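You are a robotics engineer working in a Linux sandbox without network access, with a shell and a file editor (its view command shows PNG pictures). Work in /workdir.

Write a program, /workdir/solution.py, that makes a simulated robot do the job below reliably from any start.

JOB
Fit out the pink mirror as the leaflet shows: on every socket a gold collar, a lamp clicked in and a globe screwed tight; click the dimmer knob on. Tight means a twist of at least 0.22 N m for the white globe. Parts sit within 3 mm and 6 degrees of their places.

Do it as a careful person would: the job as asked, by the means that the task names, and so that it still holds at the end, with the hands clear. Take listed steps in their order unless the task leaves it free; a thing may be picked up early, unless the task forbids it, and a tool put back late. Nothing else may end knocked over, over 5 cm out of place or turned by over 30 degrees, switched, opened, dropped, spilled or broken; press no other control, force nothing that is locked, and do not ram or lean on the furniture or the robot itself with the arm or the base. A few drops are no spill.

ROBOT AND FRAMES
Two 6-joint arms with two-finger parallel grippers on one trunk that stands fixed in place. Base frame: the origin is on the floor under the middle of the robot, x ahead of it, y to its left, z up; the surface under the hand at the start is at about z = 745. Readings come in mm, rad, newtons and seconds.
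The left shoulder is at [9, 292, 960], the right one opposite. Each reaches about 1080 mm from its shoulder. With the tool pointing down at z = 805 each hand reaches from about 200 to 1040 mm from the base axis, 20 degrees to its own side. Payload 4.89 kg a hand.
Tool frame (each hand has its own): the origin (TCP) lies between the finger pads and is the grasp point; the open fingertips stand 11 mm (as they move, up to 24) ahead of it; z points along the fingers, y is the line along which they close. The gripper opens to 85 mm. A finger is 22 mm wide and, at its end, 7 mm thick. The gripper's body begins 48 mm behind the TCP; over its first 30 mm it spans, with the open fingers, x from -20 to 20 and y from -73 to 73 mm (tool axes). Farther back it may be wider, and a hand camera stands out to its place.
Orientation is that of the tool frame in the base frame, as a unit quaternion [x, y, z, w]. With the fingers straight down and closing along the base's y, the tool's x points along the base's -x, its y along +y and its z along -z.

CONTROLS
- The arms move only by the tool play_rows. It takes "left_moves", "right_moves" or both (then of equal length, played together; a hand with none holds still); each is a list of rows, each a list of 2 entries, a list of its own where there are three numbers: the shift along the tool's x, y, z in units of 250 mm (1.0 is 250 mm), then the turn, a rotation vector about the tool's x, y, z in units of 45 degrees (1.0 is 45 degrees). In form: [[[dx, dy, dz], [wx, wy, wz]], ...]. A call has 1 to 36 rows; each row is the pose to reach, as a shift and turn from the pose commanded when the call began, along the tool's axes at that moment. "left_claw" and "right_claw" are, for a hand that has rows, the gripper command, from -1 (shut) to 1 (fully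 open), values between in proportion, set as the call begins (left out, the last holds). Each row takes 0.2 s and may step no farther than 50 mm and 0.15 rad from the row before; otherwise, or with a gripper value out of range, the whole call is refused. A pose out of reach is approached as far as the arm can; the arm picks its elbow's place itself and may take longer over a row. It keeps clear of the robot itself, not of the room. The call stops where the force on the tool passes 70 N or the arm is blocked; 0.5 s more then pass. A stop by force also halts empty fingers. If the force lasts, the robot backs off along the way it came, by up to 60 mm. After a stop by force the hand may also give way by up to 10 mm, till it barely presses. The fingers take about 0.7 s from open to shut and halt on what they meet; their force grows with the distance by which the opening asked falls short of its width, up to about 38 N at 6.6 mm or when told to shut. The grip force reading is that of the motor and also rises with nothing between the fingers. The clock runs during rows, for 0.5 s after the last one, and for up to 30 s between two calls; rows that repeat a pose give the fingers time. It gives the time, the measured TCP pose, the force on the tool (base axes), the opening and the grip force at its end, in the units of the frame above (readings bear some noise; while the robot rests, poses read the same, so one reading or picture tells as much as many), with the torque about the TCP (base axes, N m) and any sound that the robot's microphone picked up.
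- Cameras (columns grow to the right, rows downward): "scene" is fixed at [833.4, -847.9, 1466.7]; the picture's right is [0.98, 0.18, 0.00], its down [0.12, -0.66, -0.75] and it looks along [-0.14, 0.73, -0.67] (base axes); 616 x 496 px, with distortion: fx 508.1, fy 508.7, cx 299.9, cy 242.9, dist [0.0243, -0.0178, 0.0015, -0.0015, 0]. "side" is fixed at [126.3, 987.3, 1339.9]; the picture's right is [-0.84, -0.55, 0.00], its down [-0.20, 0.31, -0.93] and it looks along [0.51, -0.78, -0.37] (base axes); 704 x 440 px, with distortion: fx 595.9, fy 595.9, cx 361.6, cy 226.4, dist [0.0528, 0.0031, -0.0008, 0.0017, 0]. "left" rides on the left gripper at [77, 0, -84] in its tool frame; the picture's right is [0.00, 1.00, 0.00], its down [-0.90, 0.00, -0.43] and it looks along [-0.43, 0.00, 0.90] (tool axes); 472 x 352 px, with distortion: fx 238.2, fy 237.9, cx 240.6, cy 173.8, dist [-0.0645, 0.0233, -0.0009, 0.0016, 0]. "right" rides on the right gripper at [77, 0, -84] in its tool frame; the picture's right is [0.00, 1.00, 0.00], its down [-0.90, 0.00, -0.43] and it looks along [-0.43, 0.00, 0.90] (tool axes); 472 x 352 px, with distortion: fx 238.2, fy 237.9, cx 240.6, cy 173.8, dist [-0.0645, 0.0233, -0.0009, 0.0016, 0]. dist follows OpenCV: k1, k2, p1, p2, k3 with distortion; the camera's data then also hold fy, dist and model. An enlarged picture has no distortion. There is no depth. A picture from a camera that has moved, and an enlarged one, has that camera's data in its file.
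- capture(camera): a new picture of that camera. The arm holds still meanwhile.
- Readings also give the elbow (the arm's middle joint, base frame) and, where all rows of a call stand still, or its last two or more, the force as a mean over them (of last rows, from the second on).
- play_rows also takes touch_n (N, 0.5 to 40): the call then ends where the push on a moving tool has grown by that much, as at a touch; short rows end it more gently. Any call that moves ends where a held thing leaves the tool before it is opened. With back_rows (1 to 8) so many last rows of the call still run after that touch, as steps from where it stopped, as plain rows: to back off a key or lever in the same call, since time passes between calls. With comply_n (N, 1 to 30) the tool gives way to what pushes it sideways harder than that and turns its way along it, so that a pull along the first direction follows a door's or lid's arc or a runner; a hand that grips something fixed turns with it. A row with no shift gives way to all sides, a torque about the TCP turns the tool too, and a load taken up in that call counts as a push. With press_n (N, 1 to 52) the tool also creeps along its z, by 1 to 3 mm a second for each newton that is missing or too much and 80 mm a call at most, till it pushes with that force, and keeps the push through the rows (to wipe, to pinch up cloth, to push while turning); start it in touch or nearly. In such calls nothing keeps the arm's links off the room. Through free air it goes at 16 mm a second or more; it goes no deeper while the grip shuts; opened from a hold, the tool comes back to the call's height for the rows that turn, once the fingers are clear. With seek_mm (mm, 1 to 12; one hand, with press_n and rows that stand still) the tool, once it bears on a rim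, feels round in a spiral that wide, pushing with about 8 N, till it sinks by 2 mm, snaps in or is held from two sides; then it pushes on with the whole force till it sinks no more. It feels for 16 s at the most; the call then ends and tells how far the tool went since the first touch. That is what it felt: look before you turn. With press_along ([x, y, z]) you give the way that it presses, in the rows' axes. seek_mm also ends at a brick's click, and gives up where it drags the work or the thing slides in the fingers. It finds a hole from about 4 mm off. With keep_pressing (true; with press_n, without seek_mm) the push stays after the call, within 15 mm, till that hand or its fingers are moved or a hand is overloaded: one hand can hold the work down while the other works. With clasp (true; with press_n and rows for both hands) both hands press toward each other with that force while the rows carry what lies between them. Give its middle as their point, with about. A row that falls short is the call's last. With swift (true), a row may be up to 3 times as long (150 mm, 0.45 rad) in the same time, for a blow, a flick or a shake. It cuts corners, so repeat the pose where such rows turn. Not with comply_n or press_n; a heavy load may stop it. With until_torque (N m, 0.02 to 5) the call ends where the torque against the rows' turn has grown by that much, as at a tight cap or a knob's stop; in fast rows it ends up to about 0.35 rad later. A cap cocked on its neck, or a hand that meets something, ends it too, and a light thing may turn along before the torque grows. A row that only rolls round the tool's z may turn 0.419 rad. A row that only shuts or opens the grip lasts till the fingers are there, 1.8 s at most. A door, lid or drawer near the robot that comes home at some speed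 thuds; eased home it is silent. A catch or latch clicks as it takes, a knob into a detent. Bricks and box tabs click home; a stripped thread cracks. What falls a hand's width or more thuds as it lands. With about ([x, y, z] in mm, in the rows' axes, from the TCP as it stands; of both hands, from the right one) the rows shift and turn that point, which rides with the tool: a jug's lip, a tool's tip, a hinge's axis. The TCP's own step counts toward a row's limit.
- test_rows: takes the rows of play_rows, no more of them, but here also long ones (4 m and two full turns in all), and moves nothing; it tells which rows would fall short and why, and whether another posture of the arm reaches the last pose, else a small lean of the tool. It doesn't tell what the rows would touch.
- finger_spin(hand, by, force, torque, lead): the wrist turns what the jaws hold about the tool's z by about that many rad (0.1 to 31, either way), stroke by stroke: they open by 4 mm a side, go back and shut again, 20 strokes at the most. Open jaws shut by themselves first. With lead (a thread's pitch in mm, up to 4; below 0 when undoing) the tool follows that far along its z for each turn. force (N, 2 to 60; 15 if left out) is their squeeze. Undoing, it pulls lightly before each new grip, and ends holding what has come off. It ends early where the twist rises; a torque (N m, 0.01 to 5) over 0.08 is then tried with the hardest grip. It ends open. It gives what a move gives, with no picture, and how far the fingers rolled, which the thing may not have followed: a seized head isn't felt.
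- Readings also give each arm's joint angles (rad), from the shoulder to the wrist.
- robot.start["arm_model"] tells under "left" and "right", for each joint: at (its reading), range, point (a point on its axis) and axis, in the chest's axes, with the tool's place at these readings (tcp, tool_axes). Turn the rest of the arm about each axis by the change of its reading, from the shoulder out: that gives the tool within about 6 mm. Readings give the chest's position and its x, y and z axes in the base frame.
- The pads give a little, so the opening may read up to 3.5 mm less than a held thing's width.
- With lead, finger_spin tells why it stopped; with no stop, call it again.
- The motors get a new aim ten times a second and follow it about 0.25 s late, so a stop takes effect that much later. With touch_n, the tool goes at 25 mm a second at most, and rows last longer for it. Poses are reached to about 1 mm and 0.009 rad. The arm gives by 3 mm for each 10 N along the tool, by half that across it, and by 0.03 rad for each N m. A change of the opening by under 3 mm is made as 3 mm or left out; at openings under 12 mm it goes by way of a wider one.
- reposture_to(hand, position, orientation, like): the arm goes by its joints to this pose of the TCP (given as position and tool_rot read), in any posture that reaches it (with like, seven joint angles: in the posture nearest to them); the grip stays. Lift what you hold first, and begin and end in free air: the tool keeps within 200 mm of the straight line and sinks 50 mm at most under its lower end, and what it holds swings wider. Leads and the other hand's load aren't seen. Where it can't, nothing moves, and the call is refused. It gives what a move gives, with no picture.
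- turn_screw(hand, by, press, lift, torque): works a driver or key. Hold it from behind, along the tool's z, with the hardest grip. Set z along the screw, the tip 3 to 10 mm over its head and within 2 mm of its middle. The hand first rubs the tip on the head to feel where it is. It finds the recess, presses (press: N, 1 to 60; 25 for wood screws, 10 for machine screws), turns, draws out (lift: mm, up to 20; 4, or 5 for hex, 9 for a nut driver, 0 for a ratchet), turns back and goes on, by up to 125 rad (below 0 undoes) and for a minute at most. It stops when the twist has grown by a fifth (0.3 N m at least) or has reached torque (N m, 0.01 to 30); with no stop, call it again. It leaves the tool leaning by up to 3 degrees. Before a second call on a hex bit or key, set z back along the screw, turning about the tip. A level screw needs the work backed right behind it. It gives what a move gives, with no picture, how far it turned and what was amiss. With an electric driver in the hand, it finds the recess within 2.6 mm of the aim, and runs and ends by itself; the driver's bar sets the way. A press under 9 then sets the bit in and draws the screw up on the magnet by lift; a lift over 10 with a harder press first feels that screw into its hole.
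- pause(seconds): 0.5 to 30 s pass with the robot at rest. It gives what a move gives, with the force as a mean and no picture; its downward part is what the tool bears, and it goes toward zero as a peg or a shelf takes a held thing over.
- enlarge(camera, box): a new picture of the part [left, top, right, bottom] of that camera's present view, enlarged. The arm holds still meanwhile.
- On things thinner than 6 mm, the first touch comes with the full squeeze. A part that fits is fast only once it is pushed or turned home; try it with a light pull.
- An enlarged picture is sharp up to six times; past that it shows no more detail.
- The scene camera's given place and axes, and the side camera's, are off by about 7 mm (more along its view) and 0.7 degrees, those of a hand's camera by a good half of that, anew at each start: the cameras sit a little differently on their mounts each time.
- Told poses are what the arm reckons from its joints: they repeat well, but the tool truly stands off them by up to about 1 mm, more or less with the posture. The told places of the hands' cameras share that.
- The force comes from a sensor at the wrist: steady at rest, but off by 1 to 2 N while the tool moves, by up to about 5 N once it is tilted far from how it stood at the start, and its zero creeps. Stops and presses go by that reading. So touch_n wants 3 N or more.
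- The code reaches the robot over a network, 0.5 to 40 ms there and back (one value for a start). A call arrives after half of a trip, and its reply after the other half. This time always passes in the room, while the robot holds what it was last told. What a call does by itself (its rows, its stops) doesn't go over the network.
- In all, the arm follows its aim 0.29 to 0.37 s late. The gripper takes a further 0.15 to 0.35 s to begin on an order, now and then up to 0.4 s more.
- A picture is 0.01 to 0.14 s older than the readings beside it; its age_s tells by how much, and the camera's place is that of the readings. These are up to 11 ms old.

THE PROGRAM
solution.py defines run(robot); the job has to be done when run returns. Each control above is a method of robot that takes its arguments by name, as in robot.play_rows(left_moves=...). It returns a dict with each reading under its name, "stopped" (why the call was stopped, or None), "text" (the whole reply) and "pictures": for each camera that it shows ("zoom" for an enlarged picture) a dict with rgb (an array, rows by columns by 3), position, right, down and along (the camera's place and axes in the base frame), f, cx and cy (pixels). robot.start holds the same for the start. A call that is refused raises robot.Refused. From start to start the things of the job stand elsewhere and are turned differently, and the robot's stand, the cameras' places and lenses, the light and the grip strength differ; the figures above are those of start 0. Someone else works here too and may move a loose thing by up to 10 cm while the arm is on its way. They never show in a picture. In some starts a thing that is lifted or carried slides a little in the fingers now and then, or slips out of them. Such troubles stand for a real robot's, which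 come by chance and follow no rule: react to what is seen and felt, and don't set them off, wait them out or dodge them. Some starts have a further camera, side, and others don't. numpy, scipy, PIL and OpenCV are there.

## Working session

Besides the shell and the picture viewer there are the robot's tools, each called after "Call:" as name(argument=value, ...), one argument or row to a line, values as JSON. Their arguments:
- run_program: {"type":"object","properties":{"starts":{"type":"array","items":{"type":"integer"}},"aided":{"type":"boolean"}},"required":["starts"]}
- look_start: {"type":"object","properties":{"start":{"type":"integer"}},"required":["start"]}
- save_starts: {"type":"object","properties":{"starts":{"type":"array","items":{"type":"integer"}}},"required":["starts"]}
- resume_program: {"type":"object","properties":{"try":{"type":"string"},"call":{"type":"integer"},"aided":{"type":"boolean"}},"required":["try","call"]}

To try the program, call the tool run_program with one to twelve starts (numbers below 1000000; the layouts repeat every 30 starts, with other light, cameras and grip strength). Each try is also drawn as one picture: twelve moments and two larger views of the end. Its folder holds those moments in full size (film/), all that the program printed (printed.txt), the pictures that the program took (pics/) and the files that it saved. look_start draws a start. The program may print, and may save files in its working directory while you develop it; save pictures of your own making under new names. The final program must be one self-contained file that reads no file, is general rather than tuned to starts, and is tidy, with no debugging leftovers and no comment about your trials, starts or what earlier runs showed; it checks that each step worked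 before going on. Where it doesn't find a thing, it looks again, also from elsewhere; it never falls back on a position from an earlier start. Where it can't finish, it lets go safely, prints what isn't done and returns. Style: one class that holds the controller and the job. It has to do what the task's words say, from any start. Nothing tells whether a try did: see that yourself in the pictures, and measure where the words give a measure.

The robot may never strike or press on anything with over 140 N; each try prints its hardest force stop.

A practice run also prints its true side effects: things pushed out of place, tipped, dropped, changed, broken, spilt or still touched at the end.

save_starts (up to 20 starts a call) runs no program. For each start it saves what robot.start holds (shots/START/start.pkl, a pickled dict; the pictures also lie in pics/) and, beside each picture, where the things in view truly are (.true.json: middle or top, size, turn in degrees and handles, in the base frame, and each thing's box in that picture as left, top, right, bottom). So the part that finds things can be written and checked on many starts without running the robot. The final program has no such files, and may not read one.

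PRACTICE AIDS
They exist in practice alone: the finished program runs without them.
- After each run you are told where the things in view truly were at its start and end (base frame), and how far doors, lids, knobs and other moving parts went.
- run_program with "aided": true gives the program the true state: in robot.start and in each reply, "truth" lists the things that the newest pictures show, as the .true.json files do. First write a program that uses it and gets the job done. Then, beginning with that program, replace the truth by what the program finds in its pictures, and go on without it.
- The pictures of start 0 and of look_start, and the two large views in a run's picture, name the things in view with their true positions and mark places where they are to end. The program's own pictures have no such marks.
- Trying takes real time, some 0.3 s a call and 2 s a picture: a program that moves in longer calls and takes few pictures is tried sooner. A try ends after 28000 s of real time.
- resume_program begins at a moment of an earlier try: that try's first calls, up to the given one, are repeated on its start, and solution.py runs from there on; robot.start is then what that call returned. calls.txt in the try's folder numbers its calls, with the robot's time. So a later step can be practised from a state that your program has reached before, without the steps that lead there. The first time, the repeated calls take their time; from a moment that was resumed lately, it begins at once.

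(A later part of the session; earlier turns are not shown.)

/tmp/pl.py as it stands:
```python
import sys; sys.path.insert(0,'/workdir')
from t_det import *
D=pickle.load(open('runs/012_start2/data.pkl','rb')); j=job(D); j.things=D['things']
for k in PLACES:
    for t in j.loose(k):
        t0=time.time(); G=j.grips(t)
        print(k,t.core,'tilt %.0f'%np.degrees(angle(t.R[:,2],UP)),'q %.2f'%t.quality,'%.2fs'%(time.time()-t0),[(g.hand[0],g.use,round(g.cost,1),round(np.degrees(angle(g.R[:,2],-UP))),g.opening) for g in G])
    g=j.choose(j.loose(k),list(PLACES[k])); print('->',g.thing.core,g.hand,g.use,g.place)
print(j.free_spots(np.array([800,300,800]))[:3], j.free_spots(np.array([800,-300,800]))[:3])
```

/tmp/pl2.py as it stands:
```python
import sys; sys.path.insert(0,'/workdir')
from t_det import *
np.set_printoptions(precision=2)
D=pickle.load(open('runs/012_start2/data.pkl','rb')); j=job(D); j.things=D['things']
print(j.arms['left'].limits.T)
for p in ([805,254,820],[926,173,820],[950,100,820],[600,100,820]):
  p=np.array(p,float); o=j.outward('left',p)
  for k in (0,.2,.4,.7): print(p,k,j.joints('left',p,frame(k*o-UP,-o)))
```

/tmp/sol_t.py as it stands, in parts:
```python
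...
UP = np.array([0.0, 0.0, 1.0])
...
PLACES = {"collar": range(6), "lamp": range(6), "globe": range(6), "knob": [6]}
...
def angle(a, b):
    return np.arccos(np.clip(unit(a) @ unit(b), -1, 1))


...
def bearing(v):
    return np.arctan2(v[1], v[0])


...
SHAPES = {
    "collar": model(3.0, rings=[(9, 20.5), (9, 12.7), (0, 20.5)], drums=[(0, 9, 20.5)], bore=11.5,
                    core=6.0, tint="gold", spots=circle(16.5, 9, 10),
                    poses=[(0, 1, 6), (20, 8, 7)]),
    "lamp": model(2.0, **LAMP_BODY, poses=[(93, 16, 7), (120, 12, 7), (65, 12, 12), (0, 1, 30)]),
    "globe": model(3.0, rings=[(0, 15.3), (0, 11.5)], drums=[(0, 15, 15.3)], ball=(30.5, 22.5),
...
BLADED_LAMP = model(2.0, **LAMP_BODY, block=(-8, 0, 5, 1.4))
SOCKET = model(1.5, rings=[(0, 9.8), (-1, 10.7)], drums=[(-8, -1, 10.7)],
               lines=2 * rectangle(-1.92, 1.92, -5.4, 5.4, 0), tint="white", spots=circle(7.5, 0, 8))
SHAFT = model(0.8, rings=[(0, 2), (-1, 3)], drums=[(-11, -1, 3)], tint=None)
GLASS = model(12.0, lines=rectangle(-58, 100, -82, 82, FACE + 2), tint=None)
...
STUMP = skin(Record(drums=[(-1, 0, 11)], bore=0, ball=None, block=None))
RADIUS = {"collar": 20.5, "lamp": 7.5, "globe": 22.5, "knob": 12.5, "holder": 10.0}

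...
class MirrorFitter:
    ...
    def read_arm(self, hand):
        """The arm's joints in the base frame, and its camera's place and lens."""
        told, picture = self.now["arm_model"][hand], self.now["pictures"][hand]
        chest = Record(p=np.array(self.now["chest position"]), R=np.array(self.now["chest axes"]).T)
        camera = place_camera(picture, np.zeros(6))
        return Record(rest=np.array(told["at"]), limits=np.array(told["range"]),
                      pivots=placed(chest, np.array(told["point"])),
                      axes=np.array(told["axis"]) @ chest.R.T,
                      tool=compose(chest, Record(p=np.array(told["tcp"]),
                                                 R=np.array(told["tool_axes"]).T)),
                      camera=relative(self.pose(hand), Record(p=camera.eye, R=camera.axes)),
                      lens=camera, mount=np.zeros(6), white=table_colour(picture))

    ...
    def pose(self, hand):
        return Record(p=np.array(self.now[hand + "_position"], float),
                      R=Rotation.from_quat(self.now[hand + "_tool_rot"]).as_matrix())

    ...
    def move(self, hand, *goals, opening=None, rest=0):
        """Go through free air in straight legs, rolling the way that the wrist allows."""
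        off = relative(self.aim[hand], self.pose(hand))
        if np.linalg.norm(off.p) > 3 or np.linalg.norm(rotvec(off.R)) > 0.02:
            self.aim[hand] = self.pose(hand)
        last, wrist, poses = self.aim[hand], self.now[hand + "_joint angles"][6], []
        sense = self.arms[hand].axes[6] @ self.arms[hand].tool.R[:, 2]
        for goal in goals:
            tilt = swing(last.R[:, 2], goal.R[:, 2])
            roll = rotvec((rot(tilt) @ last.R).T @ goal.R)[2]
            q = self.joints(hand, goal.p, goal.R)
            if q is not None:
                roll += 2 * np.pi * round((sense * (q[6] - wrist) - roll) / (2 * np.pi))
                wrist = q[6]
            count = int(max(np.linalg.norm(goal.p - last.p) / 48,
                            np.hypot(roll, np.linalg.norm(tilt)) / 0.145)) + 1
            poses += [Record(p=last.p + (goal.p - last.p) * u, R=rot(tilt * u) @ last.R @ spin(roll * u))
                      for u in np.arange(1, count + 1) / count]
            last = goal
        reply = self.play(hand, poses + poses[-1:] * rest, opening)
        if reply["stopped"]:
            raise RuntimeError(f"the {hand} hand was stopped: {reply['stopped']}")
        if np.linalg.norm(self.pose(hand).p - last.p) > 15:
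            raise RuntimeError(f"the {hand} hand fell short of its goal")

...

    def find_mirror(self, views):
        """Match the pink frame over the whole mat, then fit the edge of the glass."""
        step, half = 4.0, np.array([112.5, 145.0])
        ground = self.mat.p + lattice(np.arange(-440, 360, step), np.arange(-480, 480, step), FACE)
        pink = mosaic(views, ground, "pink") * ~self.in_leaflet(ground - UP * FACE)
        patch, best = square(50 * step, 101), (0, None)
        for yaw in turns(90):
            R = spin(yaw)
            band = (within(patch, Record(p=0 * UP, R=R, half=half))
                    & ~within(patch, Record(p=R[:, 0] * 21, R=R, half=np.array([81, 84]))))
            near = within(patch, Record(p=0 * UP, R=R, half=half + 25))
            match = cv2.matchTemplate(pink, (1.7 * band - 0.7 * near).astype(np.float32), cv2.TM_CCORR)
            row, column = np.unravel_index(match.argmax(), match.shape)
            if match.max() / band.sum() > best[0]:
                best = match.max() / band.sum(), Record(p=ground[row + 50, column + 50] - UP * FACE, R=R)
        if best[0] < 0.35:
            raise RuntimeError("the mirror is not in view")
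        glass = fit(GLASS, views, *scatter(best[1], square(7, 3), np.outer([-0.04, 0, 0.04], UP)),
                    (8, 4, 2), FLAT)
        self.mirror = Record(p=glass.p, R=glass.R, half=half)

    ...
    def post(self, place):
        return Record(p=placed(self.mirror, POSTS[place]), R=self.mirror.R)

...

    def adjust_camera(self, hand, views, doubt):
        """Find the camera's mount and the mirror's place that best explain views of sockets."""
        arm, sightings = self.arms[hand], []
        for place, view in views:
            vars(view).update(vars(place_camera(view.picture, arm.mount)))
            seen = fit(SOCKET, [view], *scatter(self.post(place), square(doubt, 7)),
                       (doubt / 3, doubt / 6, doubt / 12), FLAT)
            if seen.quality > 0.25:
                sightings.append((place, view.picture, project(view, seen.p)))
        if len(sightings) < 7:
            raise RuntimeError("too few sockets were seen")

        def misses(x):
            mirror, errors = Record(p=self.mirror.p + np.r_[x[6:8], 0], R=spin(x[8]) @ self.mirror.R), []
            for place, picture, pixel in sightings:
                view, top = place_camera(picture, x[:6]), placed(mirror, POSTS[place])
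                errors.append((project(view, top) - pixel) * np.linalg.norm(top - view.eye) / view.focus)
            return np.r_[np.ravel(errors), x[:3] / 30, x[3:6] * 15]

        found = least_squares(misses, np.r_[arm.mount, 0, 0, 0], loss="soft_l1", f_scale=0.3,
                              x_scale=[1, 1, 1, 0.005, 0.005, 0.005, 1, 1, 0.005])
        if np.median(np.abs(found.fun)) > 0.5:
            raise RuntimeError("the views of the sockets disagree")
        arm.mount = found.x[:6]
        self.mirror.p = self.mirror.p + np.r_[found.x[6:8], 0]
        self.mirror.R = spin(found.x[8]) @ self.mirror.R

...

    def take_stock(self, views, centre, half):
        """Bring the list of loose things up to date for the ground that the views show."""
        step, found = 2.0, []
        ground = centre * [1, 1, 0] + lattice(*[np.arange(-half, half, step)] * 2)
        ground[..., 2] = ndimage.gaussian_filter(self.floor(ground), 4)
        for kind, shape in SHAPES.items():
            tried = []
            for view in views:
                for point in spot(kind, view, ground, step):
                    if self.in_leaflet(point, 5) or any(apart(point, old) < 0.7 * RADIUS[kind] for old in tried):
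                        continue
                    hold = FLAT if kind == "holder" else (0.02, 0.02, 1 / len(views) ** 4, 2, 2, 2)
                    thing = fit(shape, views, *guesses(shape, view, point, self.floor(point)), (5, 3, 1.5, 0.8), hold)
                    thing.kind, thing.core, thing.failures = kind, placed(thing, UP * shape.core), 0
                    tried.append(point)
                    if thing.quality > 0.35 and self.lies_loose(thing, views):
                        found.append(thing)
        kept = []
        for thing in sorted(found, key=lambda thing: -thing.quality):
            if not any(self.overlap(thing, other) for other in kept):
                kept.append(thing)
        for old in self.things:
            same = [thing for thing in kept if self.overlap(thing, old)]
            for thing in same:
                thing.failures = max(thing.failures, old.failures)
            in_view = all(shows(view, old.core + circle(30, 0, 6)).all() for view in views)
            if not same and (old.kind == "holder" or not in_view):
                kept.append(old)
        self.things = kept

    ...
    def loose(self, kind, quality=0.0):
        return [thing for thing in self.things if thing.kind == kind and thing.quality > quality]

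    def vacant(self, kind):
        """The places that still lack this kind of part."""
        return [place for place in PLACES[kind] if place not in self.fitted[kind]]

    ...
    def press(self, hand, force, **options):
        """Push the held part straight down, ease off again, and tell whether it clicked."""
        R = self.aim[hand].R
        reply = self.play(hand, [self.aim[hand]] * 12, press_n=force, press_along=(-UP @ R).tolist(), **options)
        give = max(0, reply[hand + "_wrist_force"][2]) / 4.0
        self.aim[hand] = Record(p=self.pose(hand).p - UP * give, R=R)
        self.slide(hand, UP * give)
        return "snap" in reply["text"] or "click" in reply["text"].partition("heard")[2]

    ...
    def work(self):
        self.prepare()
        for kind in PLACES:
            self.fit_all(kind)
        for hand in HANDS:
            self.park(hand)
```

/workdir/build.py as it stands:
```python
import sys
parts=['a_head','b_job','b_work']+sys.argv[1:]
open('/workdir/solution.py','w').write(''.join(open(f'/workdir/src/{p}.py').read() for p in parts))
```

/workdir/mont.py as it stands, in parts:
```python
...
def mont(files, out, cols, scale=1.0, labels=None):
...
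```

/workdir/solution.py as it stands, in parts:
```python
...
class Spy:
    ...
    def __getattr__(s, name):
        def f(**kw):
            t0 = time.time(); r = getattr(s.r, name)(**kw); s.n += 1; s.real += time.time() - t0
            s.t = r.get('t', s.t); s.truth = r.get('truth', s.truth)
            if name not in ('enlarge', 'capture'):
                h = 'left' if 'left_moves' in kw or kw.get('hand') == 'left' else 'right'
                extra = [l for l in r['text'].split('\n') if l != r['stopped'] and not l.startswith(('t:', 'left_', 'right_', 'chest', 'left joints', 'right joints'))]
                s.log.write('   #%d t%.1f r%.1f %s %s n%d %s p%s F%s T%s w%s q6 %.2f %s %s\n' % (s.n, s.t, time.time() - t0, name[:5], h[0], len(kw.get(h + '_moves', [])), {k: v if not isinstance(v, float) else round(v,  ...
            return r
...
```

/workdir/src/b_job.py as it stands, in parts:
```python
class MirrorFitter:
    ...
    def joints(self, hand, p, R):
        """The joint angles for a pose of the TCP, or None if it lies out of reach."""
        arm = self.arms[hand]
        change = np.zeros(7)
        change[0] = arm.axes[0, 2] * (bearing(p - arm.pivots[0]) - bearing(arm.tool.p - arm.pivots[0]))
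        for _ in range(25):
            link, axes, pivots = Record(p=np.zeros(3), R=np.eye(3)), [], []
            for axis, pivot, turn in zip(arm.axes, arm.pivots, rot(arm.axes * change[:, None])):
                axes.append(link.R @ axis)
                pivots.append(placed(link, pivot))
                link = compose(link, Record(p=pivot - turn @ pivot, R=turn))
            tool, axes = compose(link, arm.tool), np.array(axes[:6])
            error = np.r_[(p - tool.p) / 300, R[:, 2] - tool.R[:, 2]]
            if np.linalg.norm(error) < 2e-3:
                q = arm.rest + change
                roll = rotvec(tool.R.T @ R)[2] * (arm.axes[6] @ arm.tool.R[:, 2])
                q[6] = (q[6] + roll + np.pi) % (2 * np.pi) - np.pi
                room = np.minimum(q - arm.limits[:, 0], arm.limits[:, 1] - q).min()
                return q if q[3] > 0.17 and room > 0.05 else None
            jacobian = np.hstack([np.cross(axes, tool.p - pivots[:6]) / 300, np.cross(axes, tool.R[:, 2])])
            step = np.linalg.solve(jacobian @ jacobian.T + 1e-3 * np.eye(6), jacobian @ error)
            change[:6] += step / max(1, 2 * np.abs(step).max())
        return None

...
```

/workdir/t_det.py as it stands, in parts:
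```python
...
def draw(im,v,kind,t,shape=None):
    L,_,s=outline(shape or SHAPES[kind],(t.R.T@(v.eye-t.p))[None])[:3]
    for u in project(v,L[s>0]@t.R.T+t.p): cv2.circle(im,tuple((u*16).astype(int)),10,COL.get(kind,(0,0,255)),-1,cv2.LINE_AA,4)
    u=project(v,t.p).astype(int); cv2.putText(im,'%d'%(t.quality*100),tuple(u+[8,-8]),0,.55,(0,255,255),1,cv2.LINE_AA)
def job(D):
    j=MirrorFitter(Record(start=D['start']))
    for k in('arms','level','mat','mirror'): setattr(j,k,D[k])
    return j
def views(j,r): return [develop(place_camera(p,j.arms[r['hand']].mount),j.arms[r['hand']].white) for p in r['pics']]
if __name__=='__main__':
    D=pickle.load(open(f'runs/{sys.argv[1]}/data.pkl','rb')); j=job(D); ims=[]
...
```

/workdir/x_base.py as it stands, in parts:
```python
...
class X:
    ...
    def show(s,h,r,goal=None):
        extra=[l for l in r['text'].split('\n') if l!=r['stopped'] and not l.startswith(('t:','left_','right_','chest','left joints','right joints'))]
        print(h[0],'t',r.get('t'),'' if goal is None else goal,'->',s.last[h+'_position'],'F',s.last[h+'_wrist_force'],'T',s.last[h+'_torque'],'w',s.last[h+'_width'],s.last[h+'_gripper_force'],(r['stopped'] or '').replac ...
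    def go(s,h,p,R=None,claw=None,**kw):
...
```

```bash
cd /workdir; python3 - <<'E'
b=open('src/b_job.py').read()
b=b.replace('''                room = np.minimum(q - arm.limits[:, 0], arm.limits[:, 1] - q).min()
                return q if q[3] > 0.17 and room > 0.05 else None
''','''                room = np.minimum(q - arm.limits[:, 0], arm.limits[:, 1] - q)
                return q if q[3] > 0.17 and room.min() >= 0 and room[6] > 0.06 else None
''')
open('src/b_job.py','w').write(b)
E
python3 /tmp/pl2.py; python3 /tmp/pl.py
```

```text
[[-2.97 -1.66  0.    0.03 -1.15 -2.97 -3.05]
 [ 2.97  1.95  0.    2.86  4.76  2.97  3.05]]
[805. 254. 820.] 0 [ 0.04  0.81  0.    1.27  2.08  1.57 -0.18]
[805. 254. 820.] 0.2 [ 0.03  0.75  0.    1.46  2.4   1.53 -0.18]
[805. 254. 820.] 0.4 [ 0.02  0.73  0.    1.6   2.7   1.5  -0.19]
[805. 254. 820.] 0.7 [ 0.    0.74  0.    1.74  3.09  1.45 -0.18]
[926. 173. 820.] 0 [ 0.13  1.23  0.    0.45  1.68  1.57 -0.15]
[926. 173. 820.] 0.2 [ 0.12  1.07  0.    0.83  2.09  1.54 -0.15]
[926. 173. 820.] 0.4 [ 0.11  1.    0.    1.05  2.43  1.51 -0.15]
[926. 173. 820.] 0.7 [ 0.1   0.98  0.    1.23  2.82  1.47 -0.15]
[950. 100. 820.] 0 None
[950. 100. 820.] 0.2 [ 0.2   1.24  0.    0.48  1.92  1.54 -0.15]
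[950. 100. 820.] 0.4 [ 0.19  1.13  0.    0.79  2.3   1.51 -0.15]
[950. 100. 820.] 0.7 [ 0.18  1.08  0.    1.02  2.71  1.48 -0.14]
[600. 100. 820.] 0 [ 0.32  0.55  0.    1.75  2.3   1.57 -0.22]
[600. 100. 820.] 0.2 [ 0.3   0.51  0.    1.91  2.61  1.53 -0.23]
[600. 100. 820.] 0.4 [ 0.28  0.51  0.    2.04  2.91  1.48 -0.23]
[600. 100. 820.] 0.7 [ 0.26  0.56  0.    2.16  3.31  1.41 -0.23]
collar [805.5 254.6 759.7] tilt 1 q 0.53 0.32s [('l', 'fit', np.float64(-0.2), 1, 54), ('l', 'shift', np.float64(0.7), 0, 54), ('r', 'shift', np.float64(39.7), 24, 54)]
collar [926.4 173.5 759.4] tilt 0 q 0.57 0.05s [('l', 'fit', np.float64(-0.3), 0, 54), ('l', 'shift', np.float64(0.7), 0, 54)]
collar [885.9 276.4 759.3] tilt 3 q 0.52 0.04s [('l', 'shift', np.float64(0.7), 0, 54), ('l', 'fit', np.float64(1.4), 3, 54)]
collar [812.4 174.7 759.9] tilt 1 q 0.53 0.19s [('l', 'fit', np.float64(-0.2), 1, 54), ('l', 'shift', np.float64(0.7), 0, 54), ('r', 'shift', np.float64(2.9), 12, 54)]
collar [805.6 110.6 760.1] tilt 2 q 0.55 0.07s [('l', 'fit', np.float64(-0.2), 2, 54), ('l', 'shift', np.float64(0.7), 0, 54), ('r', 'shift', np.float64(0.7), 0, 54)]
collar [879.6 110.8 759.5] tilt 1 q 0.54 0.29s [('l', 'shift', np.float64(0.7), 0, 54), ('l', 'fit', np.float64(1.3), 1, 54), ('r', 'shift', np.float64(40.9), 24, 54)]
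-> [926.4 173.5 759.4] left fit 0
lamp [709.5 315.7 750.6] tilt 95 q 0.55 0.16s [('l', 'shift', np.float64(10.5), 24, 21), ('l', 'pass', np.float64(40.1), 24, 21), ('r', 'shift', np.float64(73.4), 24, 21)]
lamp [740.4 320.3 750.5] tilt 91 q 0.53 0.14s [('l', 'shift', np.float64(10.8), 12, 28), ('l', 'pass', np.float64(79.7), 0, 21), ('r', 'shift', np.float64(71.3), 24, 21), ('r', 'pass', np.float64(93.1), 24, 21)]
lamp [724.4 254.8 783.8] tilt 1 q 0.48 0.09s [('l', 'fit', np.float64(-0.2), 1, 26.5)]
lamp [971.8 264.9 750.8] tilt 93 q 0.55 0.07s [('l', 'shift', np.float64(4.4), 12, 28), ('l', 'pass', np.float64(6.4), 12, 28)]
lamp [711.  159.8 761.6] tilt 91 q 0.53 0.06s [('l', 'shift', np.float64(0.7), 0, 28), ('l', 'pass', np.float64(66.2), 0, 28), ('r', 'shift', np.float64(0.7), 0, 28), ('r', 'pass', np.float64(66.5), 0, 28)]
lamp [604.7 141.7 751.3] tilt 91 q 0.54 0.05s [('l', 'shift', np.float64(-0.1), 0, 28), ('l', 'pass', np.float64(1.4), 0, 28), ('r', 'shift', np.float64(0.0), 0, 28), ('r', 'pass', np.float64(1.5), 0, 28)]
-> [604.7 141.7 751.3] left pass 3
globe [ 836.3 -275.4  775.4] tilt 81 q 0.66 0.24s [('l', 'pass', np.float64(9.9), 36, 57), ('l', 'shift', np.float64(10.4), 36, 57), ('r', 'pass', np.float64(0.6), 12, 57), ('r', 'shift', np.float64(1.1), 12, 57)]
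globe [ 775.3 -290.9  784.7] tilt 40 q 0.78 0.15s [('r', 'shift', np.float64(0.8), 0, 57), ('r', 'fit', np.float64(2.2), 40, 57)]
globe [ 771.6 -379.3  775.2] tilt 79 q 0.73 0.03s [('r', 'pass', np.float64(2.3), 12, 57), ('r', 'shift', np.float64(2.5), 0, 57)]
globe [ 798.1 -448.1  775.1] tilt 80 q 0.71 0.03s [('r', 'pass', np.float64(0.9), 12, 57), ('r', 'shift', np.float64(0.9), 12, 57)]
globe [ 931.8 -393.7  775.2] tilt 64 q 0.79 0.06s [('r', 'shift', np.float64(2.0), 12, 57)]
globe [ 758.  -528.9  766.6] tilt 82 q 0.79 0.03s [('r', 'shift', np.float64(0.5), 12, 57), ('r', 'pass', np.float64(1.8), 12, 57)]
-> [ 775.3 -290.9  784.7] right fit 3
knob [ 641.  -365.8  762.4] tilt 1 q 0.65 0.33s [('l', 'shift', np.float64(3.7), 24, 38), ('r', 'fit', np.float64(-0.2), 1, 38), ('r', 'shift', np.float64(0.7), 0, 38)]
-> [ 641.  -365.8  762.4] right fit 6
[[571.  268.  744.6]
 [571.  258.  744.6]
 [571.  248.  744.6]] [[ 571.  -262.   744.6]
 [ 571.  -252.   744.6]
 [ 571.  -242.   744.6]]
```

```bash
cd /workdir; python3 - <<'E'
b=open('src/b_job.py').read()
b=b.replace('''                    tried.append(point)
''','''                    tried.append(point)
                    if angle(thing.R[:, 2], UP) < STANDING[kind] and kind != "holder":
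                        thing.p, thing.R = thing.core - UP * shape.core, np.eye(3)
''').replace('''< STANDING[kind] and kind != "holder":''','''< STANDING.get(kind, 0):''')
open('src/b_job.py','w').write(b)
a=open('src/a_head.py').read()
a=a.replace('''RADIUS = {''','''STANDING = {"collar": 0.1, "lamp": 0.4, "globe": 0.85, "knob": 0.15}  # seen tilts that mean upright
RADIUS = {''')
open('src/a_head.py','w').write(a)
E
cat > src/dev.py <<'E'


# ================================================================ DEV ONLY
import pickle, time, copy, sys, os, glob, traceback
np.set_printoptions(precision=1, suppress=True, linewidth=200)
LOG = open('log.txt', 'w', buffering=1)
class Spy:
    def __init__(s, robot):
        s.r = robot; s.start = robot.start; s.Refused = robot.Refused; s.n = 0; s.t = robot.start['t']; s.real = 0; s.truth = robot.start.get('truth')
    def __getattr__(s, name):
        def f(**kw):
            t0 = time.time(); r = getattr(s.r, name)(**kw); s.n += 1; s.real += time.time() - t0
            s.t = r.get('t', s.t); s.truth = r.get('truth', s.truth)
            if name not in ('enlarge', 'capture'):
                h = 'left' if 'left_moves' in kw or kw.get('hand') == 'left' else 'right'
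                extra = [l for l in r['text'].split('\n') if l != r['stopped'] and not l.startswith(('t:', 'left_', 'right_', 'chest', 'left joints', 'right joints'))]
                fr = sys._getframe(1); st = []
                while fr and fr.f_code.co_name not in ('fit_one', 'run', 'work'):
                    if fr.f_code.co_name not in ('call', 'play', 'g', 'move', 'slide'): st.append(fr.f_code.co_name)
                    fr = fr.f_back
                opts = ' '.join('%s=%s' % (k.replace('left_', '').replace('right_', ''), round(v, 2) if isinstance(v, float) else v) for k, v in kw.items() if 'moves' not in k and k != 'press_along')
                LOG.write('  #%d t%.1f r%.1f %s %s n%d %s p%s F%s T%s w%s/%.0f q%.2f %s %s\n' % (s.n, s.t, time.time() - t0, '<'.join(st[:2]), h[0], len(kw.get(h + '_moves', [])), opts, r[h + '_position'], r[h + '_wrist_force'], r[h + '_torque'][2], r[h + '_width'], r[h + '_gripper_force'], r[h + '_joint angles'][6], (r['stopped'] or '')[:110], extra or ''))
            return r
        return f
os.makedirs('dbg', exist_ok=True); os.makedirs('ck', exist_ok=True)
_fit = fit; SPY = []; NF = [0]
def slim(v):
    return dict(jpg=cv2.imencode('.jpg', v.picture['rgb'], [cv2.IMWRITE_JPEG_QUALITY, 97, cv2.IMWRITE_JPEG_SAMPLING_FACTOR, cv2.IMWRITE_JPEG_SAMPLING_FACTOR_444])[1], eye=v.eye, axes=v.axes, focus=v.focus, centre=v.centre, white=v.white)
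_develop = develop
def develop(view, white):
    view.white = white; return _develop(view, white)
def fit(shape, views, p, R, reaches, *hold):
    r = _fit(shape, views, p, R, reaches, *hold); who = sys._getframe(1).f_code.co_name
    if who not in ('take_stock', 'adjust_camera', 'find_mirror'):
        name = [k for k, v in dict(SHAPES, BLADED_LAMP=BLADED_LAMP, SOCKET=SOCKET, SHAFT=SHAFT, GLASS=GLASS).items() if v is shape]; name = name[0] if name else '?'
        NF[0] += 1; p0 = np.reshape(p, (-1, 3)).mean(0); R0 = np.reshape(R, (-1, 3, 3))[0]
        LOG.write('  FIT%d %s %s q%.2f d%s tilt%.1f\n' % (NF[0], who, name, r.quality, r.p - p0, np.degrees(angle(r.R[:, 2], R0[:, 2]))))
        pickle.dump(dict(who=who, name=name, views=[slim(v) for v in views], p=p, R=R, reaches=reaches, hold=hold, r=r), open('dbg/%d.pkl' % NF[0], 'wb'))
    return r
def tilt(R): return np.degrees(angle(R[:, 2], UP))
class Dev(MirrorFitter):
    def note(s, *a): LOG.write('@t%.0f r%.0f ' % (s.robot.t, time.time() - s.T0) + ' '.join(map(str, a)) + '\n')
    def save(s):
        pickle.dump({k: v for k, v in vars(s).items() if k not in ('robot', 'T0')}, open('ck/%.1f.pkl' % s.now['t'], 'wb'))
    def take_stock(s, views, centre, half):
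        before = list(s.things); super().take_stock(views, centre, half); NF[0] += 1
        new = [t for t in s.things if not any(t is b for b in before)]
        pickle.dump(dict(who='stock', views=[slim(v) for v in views], centre=centre, half=half, things=new, level=s.level, mat=s.mat, mirror=s.mirror, fitted=s.fitted), open('dbg/%d.pkl' % NF[0], 'wb'))
        LOG.write('  STOCK%d ' % NF[0] + '; '.join('%s%s %.0f q%.2f' % (t.kind[0], t.core.round().astype(int), tilt(t.R), t.quality) for t in new) + '\n')
    def fit_one(s, kind):
        s.save(); s.note('fit_one', kind, 'vacant', s.vacant(kind), 'known', len(s.loose(kind)), 'ck %.1f' % s.now['t'])
        try: super().fit_one(kind)
        except RuntimeError as e: s.note('TROUBLE', e); raise
    def pick(s, g):
        s.note('pick', g.thing.kind, g.thing.core, 'tilt %.0f' % tilt(g.thing.R), g.hand, g.use, 'cost %.1f lean %.0f open %.0f' % (g.cost, 180 - tilt(g.R), g.opening), 'place', g.place); super().pick(g); s.inhand(g.hand)
    def inhand(s, h): s.note('held', h, s.held[h].p, 'axis', (s.held[h].R[:, 2] * 57.3), 'blade %.0f' % np.degrees(bearing(s.held[h].R[:, 0])))
    def gauge(s, h): super().gauge(h); s.inhand(h)
    def line_up(s, h, place):
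        m = super().line_up(h, place); s.inhand(h); s.note('middle', m, 'off', m - s.post(place).p); return m
    def short_of_home(s, h):
        d = super().short_of_home(h); LOG.write('  short %.1f\n' % d); return d
    def install(s, h, place):
        s.save(); s.note('install', h, place, 'ck %.1f' % s.now['t']); super().install(h, place); s.note('DONE')
    def calibrate(s, h):
        super().calibrate(h); s.note('cal', h, s.arms[h].mount[:3], np.degrees(s.arms[h].mount[3:]), s.level, s.mirror.p, np.degrees(bearing(s.mirror.R[:, 0])))
def make(robot, src=None):
    spy = Spy(robot)
    if 'arm_model' in robot.start: j = Dev(spy)
    else:
        j = Dev.__new__(Dev); j.robot = spy
        f = min(glob.glob(f'/workdir/runs/{src}/ck/*.pkl'), key=lambda f: abs(float(os.path.basename(f)[:-4]) - robot.start['t']))
        print('resume', f, robot.start['t']); vars(j).update(pickle.load(open(f, 'rb')))
    j.T0 = time.time(); return j
E
cat > src/d_a.py <<'E'
for k in ('collar', 'lamp', 'globe'): PLACES[k] = [0, 1]
def run(robot):
    j = make(robot); j.work(); print(j.fitted, j.slack_globes, j.now['t'], time.time() - j.T0)
E
cat > dv.py <<'E'
"""dv.py run n1 n2 ... : montage of debug fits"""
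import sys; sys.path.insert(0,'/workdir')
from t_det import *
import sol_t
def load(run,n):
    d=pickle.load(open(f'/workdir/runs/{run}/dbg/{n}.pkl','rb')); V=[]
    for v in d['views']:
        V.append(develop(Record(eye=v['eye'],axes=v['axes'],focus=v['focus'],centre=v['centre'],picture=dict(rgb=cv2.imdecode(v['jpg'],1))),v['white']))
    d['V']=V; return d
def shape_of(n): return SHAPES.get(n) or getattr(sol_t,n)
def pics(d,n,r=None):
    out=[]
    for v in d['V']:
        im=v.picture['rgb'][:,:,::-1].copy()
        if d['who']=='stock':
            for t in d['things']: draw(im,v,t.kind,t)
        else: draw(im,v,'x',r or d['r'],shape_of(d['name']))
        cv2.putText(im,f"{n} {d['who']}",(4,16),0,.55,(0,255,255),1,cv2.LINE_AA); out.append(im)
    return out
if __name__=='__main__':
    ims=[]
    for a in sys.argv[2:]:
        for n in (range(int(a.split('-')[0]),int(a.split('-')[1])+1) if '-' in a else [int(a)]): ims+=pics(load(sys.argv[1],n),n)
    mont(ims,'v/a.png',min(4,len(ims)) if len(ims)<=12 else 5,1 if len(ims)<=12 else .8)
E
python3 build.py dev d_a; python3 -m pyflakes solution.py 2>&1 | head; python3 -c "import ast;ast.parse(open('solution.py').read())"
```

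```text
python3.13: No module named pyflakes
```

Call:
run_program(
  starts=[0],
  aided=true,
)

```text
start 0: the program ran to its end; ended at 1036 s after 698 calls; force stops 0; side effects: none; picture: runs/013_start0/film.png
truly, at the start (base frame, mm): pink vanity mirror middle [755.0, -40.0, 779.0], turned -90.0 degrees; gold collar middle [919.0, 333.0, 758.0], turned -170.0 degrees; gold collar middle [919.0, 240.0, 758.0], turned 84.0 degrees; gold collar middle [880.0, 161.0, 758.0], turned -90.0 degrees; gold collar middle [806.0, 305.0, 758.0], turned -90.0 degrees; gold collar middle [806.0, 233.0, 758.0], turned -90.0 degrees; gold collar middle [780.0, 150.0, 758.0], turned 141.0 degrees; yellow lamp capsule middle [855.0, 271.0, 761.0], turned -19.0 degrees; white globe middle [898.0, -241.0, 775.0], turned -172.0 degrees; yellow lamp capsule middle [747.0, 268.0, 761.0], turned -56.0 degrees; white globe middle [863.0, -339.0, 775.0], turned -94.0 degrees; yellow lamp capsule middle [727.0, 143.0, 761.0], turned 53.0 degrees; white globe middle [879.0, -467.0, 766.0], turned -59.0 degrees; yellow lamp capsule middle [643.0, 244.0, 761.0], turned 15.0 degrees; white globe middle [775.0, -240.0, 781.0], turned -90.0 degrees; yellow lamp capsule middle [586.0, 124.0, 752.0], turned 160.0 degrees
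truly, at the end (base frame, mm): pink vanity mirror middle [756.0, -43.0, 779.0], turned -91.0 degrees; gold collar middle [919.0, 333.0, 758.0], turned -170.0 degrees; gold collar middle [833.0, -159.0, 788.0], turned 67.0 degrees; gold collar middle [880.0, 161.0, 758.0], turned -90.0 degrees; gold collar middle [806.0, 305.0, 758.0], turned -90.0 degrees; gold collar middle [835.0, 71.0, 788.0], turned -99.0 degrees; gold collar middle [780.0, 150.0, 758.0], turned 141.0 degrees; yellow lamp capsule middle [833.0, -159.0, 814.0], turned 89.0 degrees; white globe middle [898.0, -241.0, 775.0], turned -172.0 degrees; yellow lamp capsule middle [835.0, 71.0, 814.0], turned 87.0 degrees; white globe middle [833.0, -159.0, 825.0], turned -166.0 degrees; yellow lamp capsule middle [727.0, 142.0, 761.0], turned 80.0 degrees; white globe middle [835.0, 71.0, 820.0], turned -44.0 degrees; yellow lamp capsule middle [643.0, 244.0, 761.0], turned 15.0 degrees; white globe middle [570.0, -161.0, 772.0], turned -88.0 degrees; yellow lamp capsule middle [586.0, 124.0, 752.0], turned 160.0 degrees
Trying again: the lamp is not seen in the left hand
Trying again: the lamp is not seen in the left hand
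Trying again: the lamp is no longer there
Trying again: the globe is no longer there
Trying again: the right hand fell short of its goal
Trying again: the right hand fell short of its goal
Trying again: the right hand fell short of its goal
Trying again: the right hand fell short of its goal
Trying again: the right hand fell short of its goal
Trying again: the globe is not where it was
Trying again: the globe is no longer there
Trying again: the globe is not tight
Trying again: the knob is no longer there
Trying again: the knob is no longer there
{'collar': {0, 1}, 'lamp': {0, 1}, 'globe': {0, 1}, 'knob': {6}} {1} 1036.1 1404.6880626678467
```

```bash
cd /workdir; grep -n "^@" runs/013_start0/log.txt | cut -c1-170
```

```text
11:@t26 r34 cal left [-1.1  2.   0.6] [0.2 0.5 0.3] 753.7 [755.5 -40.2 753.7] 0.24866206007025168
20:@t49 r67 cal right [ 4.5 -1.6 -0.1] [ 0.1  0.  -0.1] 753.4000000000001 [754.8 -39.8 753.4] 0.4890502249018415
46:@t85 r115 fit_one collar vacant [0, 1] known 6 ck 85.2
50:@t91 r123 pick collar [805.8 232.7 760.6] tilt 0 left fit cost -0.3 lean 0 open 54 place 0
59:@t102 r136 held left [ 0.1  0.  23.5] axis [ -0.5  -0.2 -57.3] blade 165
60:@t102 r136 install left 0 ck 102.3
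68:@t109 r145 held left [-1.6 -0.5 25.8] axis [  0.9   0.3 -57.3] blade 165
69:@t109 r145 middle [832.9  74.9 803.4] off [ 1.1 -1.   0. ]
77:@t113 r152 DONE
78:@t113 r152 fit_one collar vacant [1] known 5 ck 113.2
82:@t118 r158 pick collar [918.6 239.7 759.4] tilt 0 left fit cost -0.3 lean 0 open 54 place None
91:@t128 r170 held left [-0.4 -0.  25. ] axis [ -0.3   0.3 -57.3] blade 165
97:@t137 r182 fit_one collar vacant [1] known 5 ck 137.4
102:@t147 r192 pick collar [570.5 241.1 749.8] tilt 0 right fit cost 1.2 lean 0 open 54 place 1
111:@t158 r202 held right [ 0.7 -0.  25.5] axis [  0.1   0.3 -57.3] blade -150
112:@t158 r202 install right 1 ck 158.2
119:@t165 r213 held right [-0.  -0.1 25.5] axis [  0.7   0.4 -57.3] blade -155
120:@t165 r213 middle [ 833.7 -155.3  803.4] off [-0.1 -1.1  0. ]
128:@t170 r219 DONE
129:@t170 r219 fit_one lamp vacant [0, 1] known 6 ck 169.6
134:@t178 r228 pick lamp [859.2 278.3 760.4] tilt 92 left pass cost 0.1 lean 0 open 28 place 1
143:@t190 r240 held left [-0.4  0.  18.6] axis [-57.3  -0.4   1.5] blade -25
155:@t206 r265 held right [ 0.1 -2.2 36.4] axis [  2.4   0.9 -57.2] blade -101
156:@t206 r265 install right 1 ck 206.2
165:@t217 r277 held right [ 0.2 -1.3 36.4] axis [  2.5   1.3 -57.2] blade -101
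166:@t217 r277 middle [ 833.7 -155.3  803.4] off [-0.1 -1.1  0. ]
173:@t225 r292 DONE
174:@t225 r292 fit_one lamp vacant [0] known 5 ck 224.8
178:@t229 r298 pick lamp [741.5 262.  761. ] tilt 92 left shift cost 0.0 lean 0 open 28 place None
188:@t246 r312 held left [-19.8   0.1  17.4] axis [57.3 -0.4  1.7] blade -129
194:@t255 r322 fit_one lamp vacant [0] known 5 ck 255.0
199:@t265 r332 pick lamp [570.5 259.3 751.1] tilt 91 right pass cost 2.5 lean 0 open 28 place 0
208:@t278 r346 held right [-0.4  0.  19.9] axis [-56.4 -10.    0.4] blade -14
219:@t293 r368 TROUBLE the lamp is not seen in the left hand
228:@t307 r387 fit_one lamp vacant [0] known 5 ck 306.6
232:@t311 r391 pick lamp [569.1  18.4 770.8] tilt 0 left fit cost -0.3 lean 0 open 26 place 0
241:@t321 r402 held left [ 0.1 -0.1 37.5] axis [ -0.2   0.4 -57.3] blade 135
245:@t328 r413 TROUBLE the lamp is not seen in the left hand
254:@t342 r432 fit_one lamp vacant [0] known 5 ck 341.5
258:@t346 r437 TROUBLE the lamp is no longer there
261:@t348 r439 fit_one lamp vacant [0] known 5 ck 347.8
266:@t357 r448 pick lamp [540.8  54.3 750.8] tilt 91 right pass cost 1.8 lean 0 open 28 place 0
275:@t369 r460 held right [ 0.1  0.  19.3] axis [-57.3  -0.2   0.9] blade 14
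287:@t383 r482 held left [ 0.8  1.1 37.8] axis [ -1.1  -0.5 -57.3] blade 2
288:@t383 r482 install left 0 ck 383.0
297:@t394 r500 held left [-0.3 -0.4 37.8] axis [ -0.7   0.2 -57.3] blade -4
298:@t394 r500 middle [832.9  74.5 803.4] off [ 1.  -1.3  0. ]
305:@t402 r517 DONE
306:@t402 r517 fit_one globe vacant [0, 1] known 14 ck 402.5
311:@t413 r529 TROUBLE the globe is no longer there
312:@t413 r529 fit_one globe vacant [0, 1] known 13 ck 413.0
316:@t418 r536 pick globe [ 775.8 -240.2  784.3] tilt 0 right fit cost -0.3 lean 0 open 57 place 1
325:@t429 r549 held right [ 0.3  0.  40.1] axis [ -0.3  -0.  -57.3] blade -165
326:@t429 r549 install right 1 ck 429.2
332:@t436 r560 TROUBLE the right hand fell short of its goal
338:@t447 r576 fit_one globe vacant [0, 1] known 13 ck 447.2
342:@t453 r583 pick globe [ 876.2 -469.   766.1] tilt 81 right pass cost 1.0 lean 12 open 57 place 0
351:@t467 r598 held right [31.  -0.   6.9] axis [-57.2   0.    3.2] blade 25
363:@t487 r628 held left [-0.1 -1.3 41.1] axis [ -0.2   3.9 -57.2] blade 76
364:@t487 r628 install left 0 ck 486.9
372:@t498 r647 held left [ 0.4 -1.8 40.9] axis [ -0.4   4.3 -57.1] blade 70
373:@t498 r647 middle [832.9  74.7 803.4] off [ 1.1 -1.1  0. ]
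427:@t576 r799 DONE
428:@t576 r799 fit_one globe vacant [1] known 12 ck 576.1
433:@t585 r809 pick globe [ 572.8 -160.1  775.4] tilt 0 right fit cost -0.3 lean 0 open 57 place 1
441:@t595 r819 held right [ 0.1 -0.1 40.5] axis [  0.2   0.3 -57.3] blade -150
442:@t595 r819 install right 1 ck 595.1
447:@t601 r830 TROUBLE the right hand fell short of its goal
453:@t612 r844 fit_one globe vacant [1] known 12 ck 612.3
457:@t617 r850 pick globe [ 572.2 -161.5  775.4] tilt 0 right fit cost -0.3 lean 0 open 57 place 1
466:@t628 r862 held right [-0.  -0.3 40.1] axis [  0.2   0.5 -57.3] blade -150
467:@t628 r862 install right 1 ck 627.5
472:@t633 r872 TROUBLE the right hand fell short of its goal
478:@t644 r887 fit_one globe vacant [1] known 12 ck 644.5
482:@t649 r891 pick globe [ 571.7 -159.6  775.3] tilt 0 right fit cost -0.3 lean 0 open 57 place 1
491:@t659 r900 held right [ 0.3  0.1 40.4] axis [ -0.3  -0.2 -57.3] blade -150
492:@t659 r900 install right 1 ck 659.4
497:@t665 r908 TROUBLE the right hand fell short of its goal
503:@t676 r921 fit_one globe vacant [1] known 12 ck 676.2
507:@t680 r926 pick globe [ 571.7 -161.8  775. ] tilt 0 right fit cost -0.3 lean 0 open 57 place 1
516:@t691 r937 held right [-0.8 -0.1 41. ] axis [  0.1   0.3 -57.3] blade -150
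517:@t691 r937 install right 1 ck 691.4
522:@t697 r946 TROUBLE the right hand fell short of its goal
528:@t708 r960 fit_one globe vacant [1] known 12 ck 708.4
532:@t713 r965 pick globe [ 571.5 -161.3  774.7] tilt 115 left pass cost 1.6 lean 12 open 57 place 1
537:@t723 r975 TROUBLE the globe is not where it was
540:@t725 r977 fit_one globe vacant [1] known 12 ck 724.8
545:@t734 r986 TROUBLE the globe is no longer there
548:@t736 r988 fit_one globe vacant [1] known 11 ck 735.5
553:@t744 r997 pick globe [ 859.1 -339.6  774.9] tilt 80 right shift cost 0.6 lean 12 open 57 place None
562:@t754 r1010 held right [-30.6  -0.    8.2] axis [57.3  0.   1.5] blade -138
568:@t763 r1023 fit_one globe vacant [1] known 11 ck 763.0
573:@t772 r1033 pick globe [ 571.6 -249.4  766.9] tilt 79 left pass cost 1.0 lean 12 open 57 place 1
582:@t786 r1046 held left [30.9 -0.3  7.3] axis [-57.3   0.5   1.5] blade 13
593:@t800 r1065 held right [ 0.  -1.8 39.9] axis [ -0.3   0.6 -57.3] blade -87
594:@t800 r1065 install right 1 ck 800.1
602:@t818 r1090 held right [-0.2 -1.4 39.8] axis [ -0.5   0.5 -57.3] blade -93
610:@t835 r1116 held right [-0.1 -1.4 39.7] axis [ -0.4   0.5 -57.3] blade -97
618:@t853 r1141 held right [ 0.  -1.5 39.9] axis [ -0.5   0.5 -57.3] blade -97
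623:@t858 r1149 held right [ 0.  -1.5 39.9] axis [ -0.5   0.5 -57.3] blade -97
624:@t858 r1149 middle [ 833.8 -155.5  803.4] off [-0.  -1.4 -0. ]
682:@t922 r1264 TROUBLE the globe is not tight
687:@t926 r1267 fit_one knob vacant [6] known 5 ck 926.0
692:@t936 r1276 TROUBLE the knob is no longer there
695:@t938 r1279 fit_one knob vacant [6] known 4 ck 937.7
699:@t942 r1284 TROUBLE the knob is no longer there
731:@t1001 r1352 fit_one knob vacant [6] known 6 ck 1000.8
735:@t1006 r1358 pick knob [ 603.4 -321.   756.5] tilt 14 right fit cost 2.1 lean 14 open 38 place 6
744:@t1017 r1369 held right [ 0.7  0.  29.3] axis [ -0.4  -0.3 -57.3] blade -75
745:@t1017 r1369 install right 6 ck 1017.1
753:@t1025 r1382 held right [-2.6 -0.4 29.3] axis [ -0.1  -0.8 -57.3] blade -75
754:@t1025 r1382 middle [670.9 -42.5 795.4] off [ 1.1 -1.9  0. ]
761:@t1033 r1402 DONE
```

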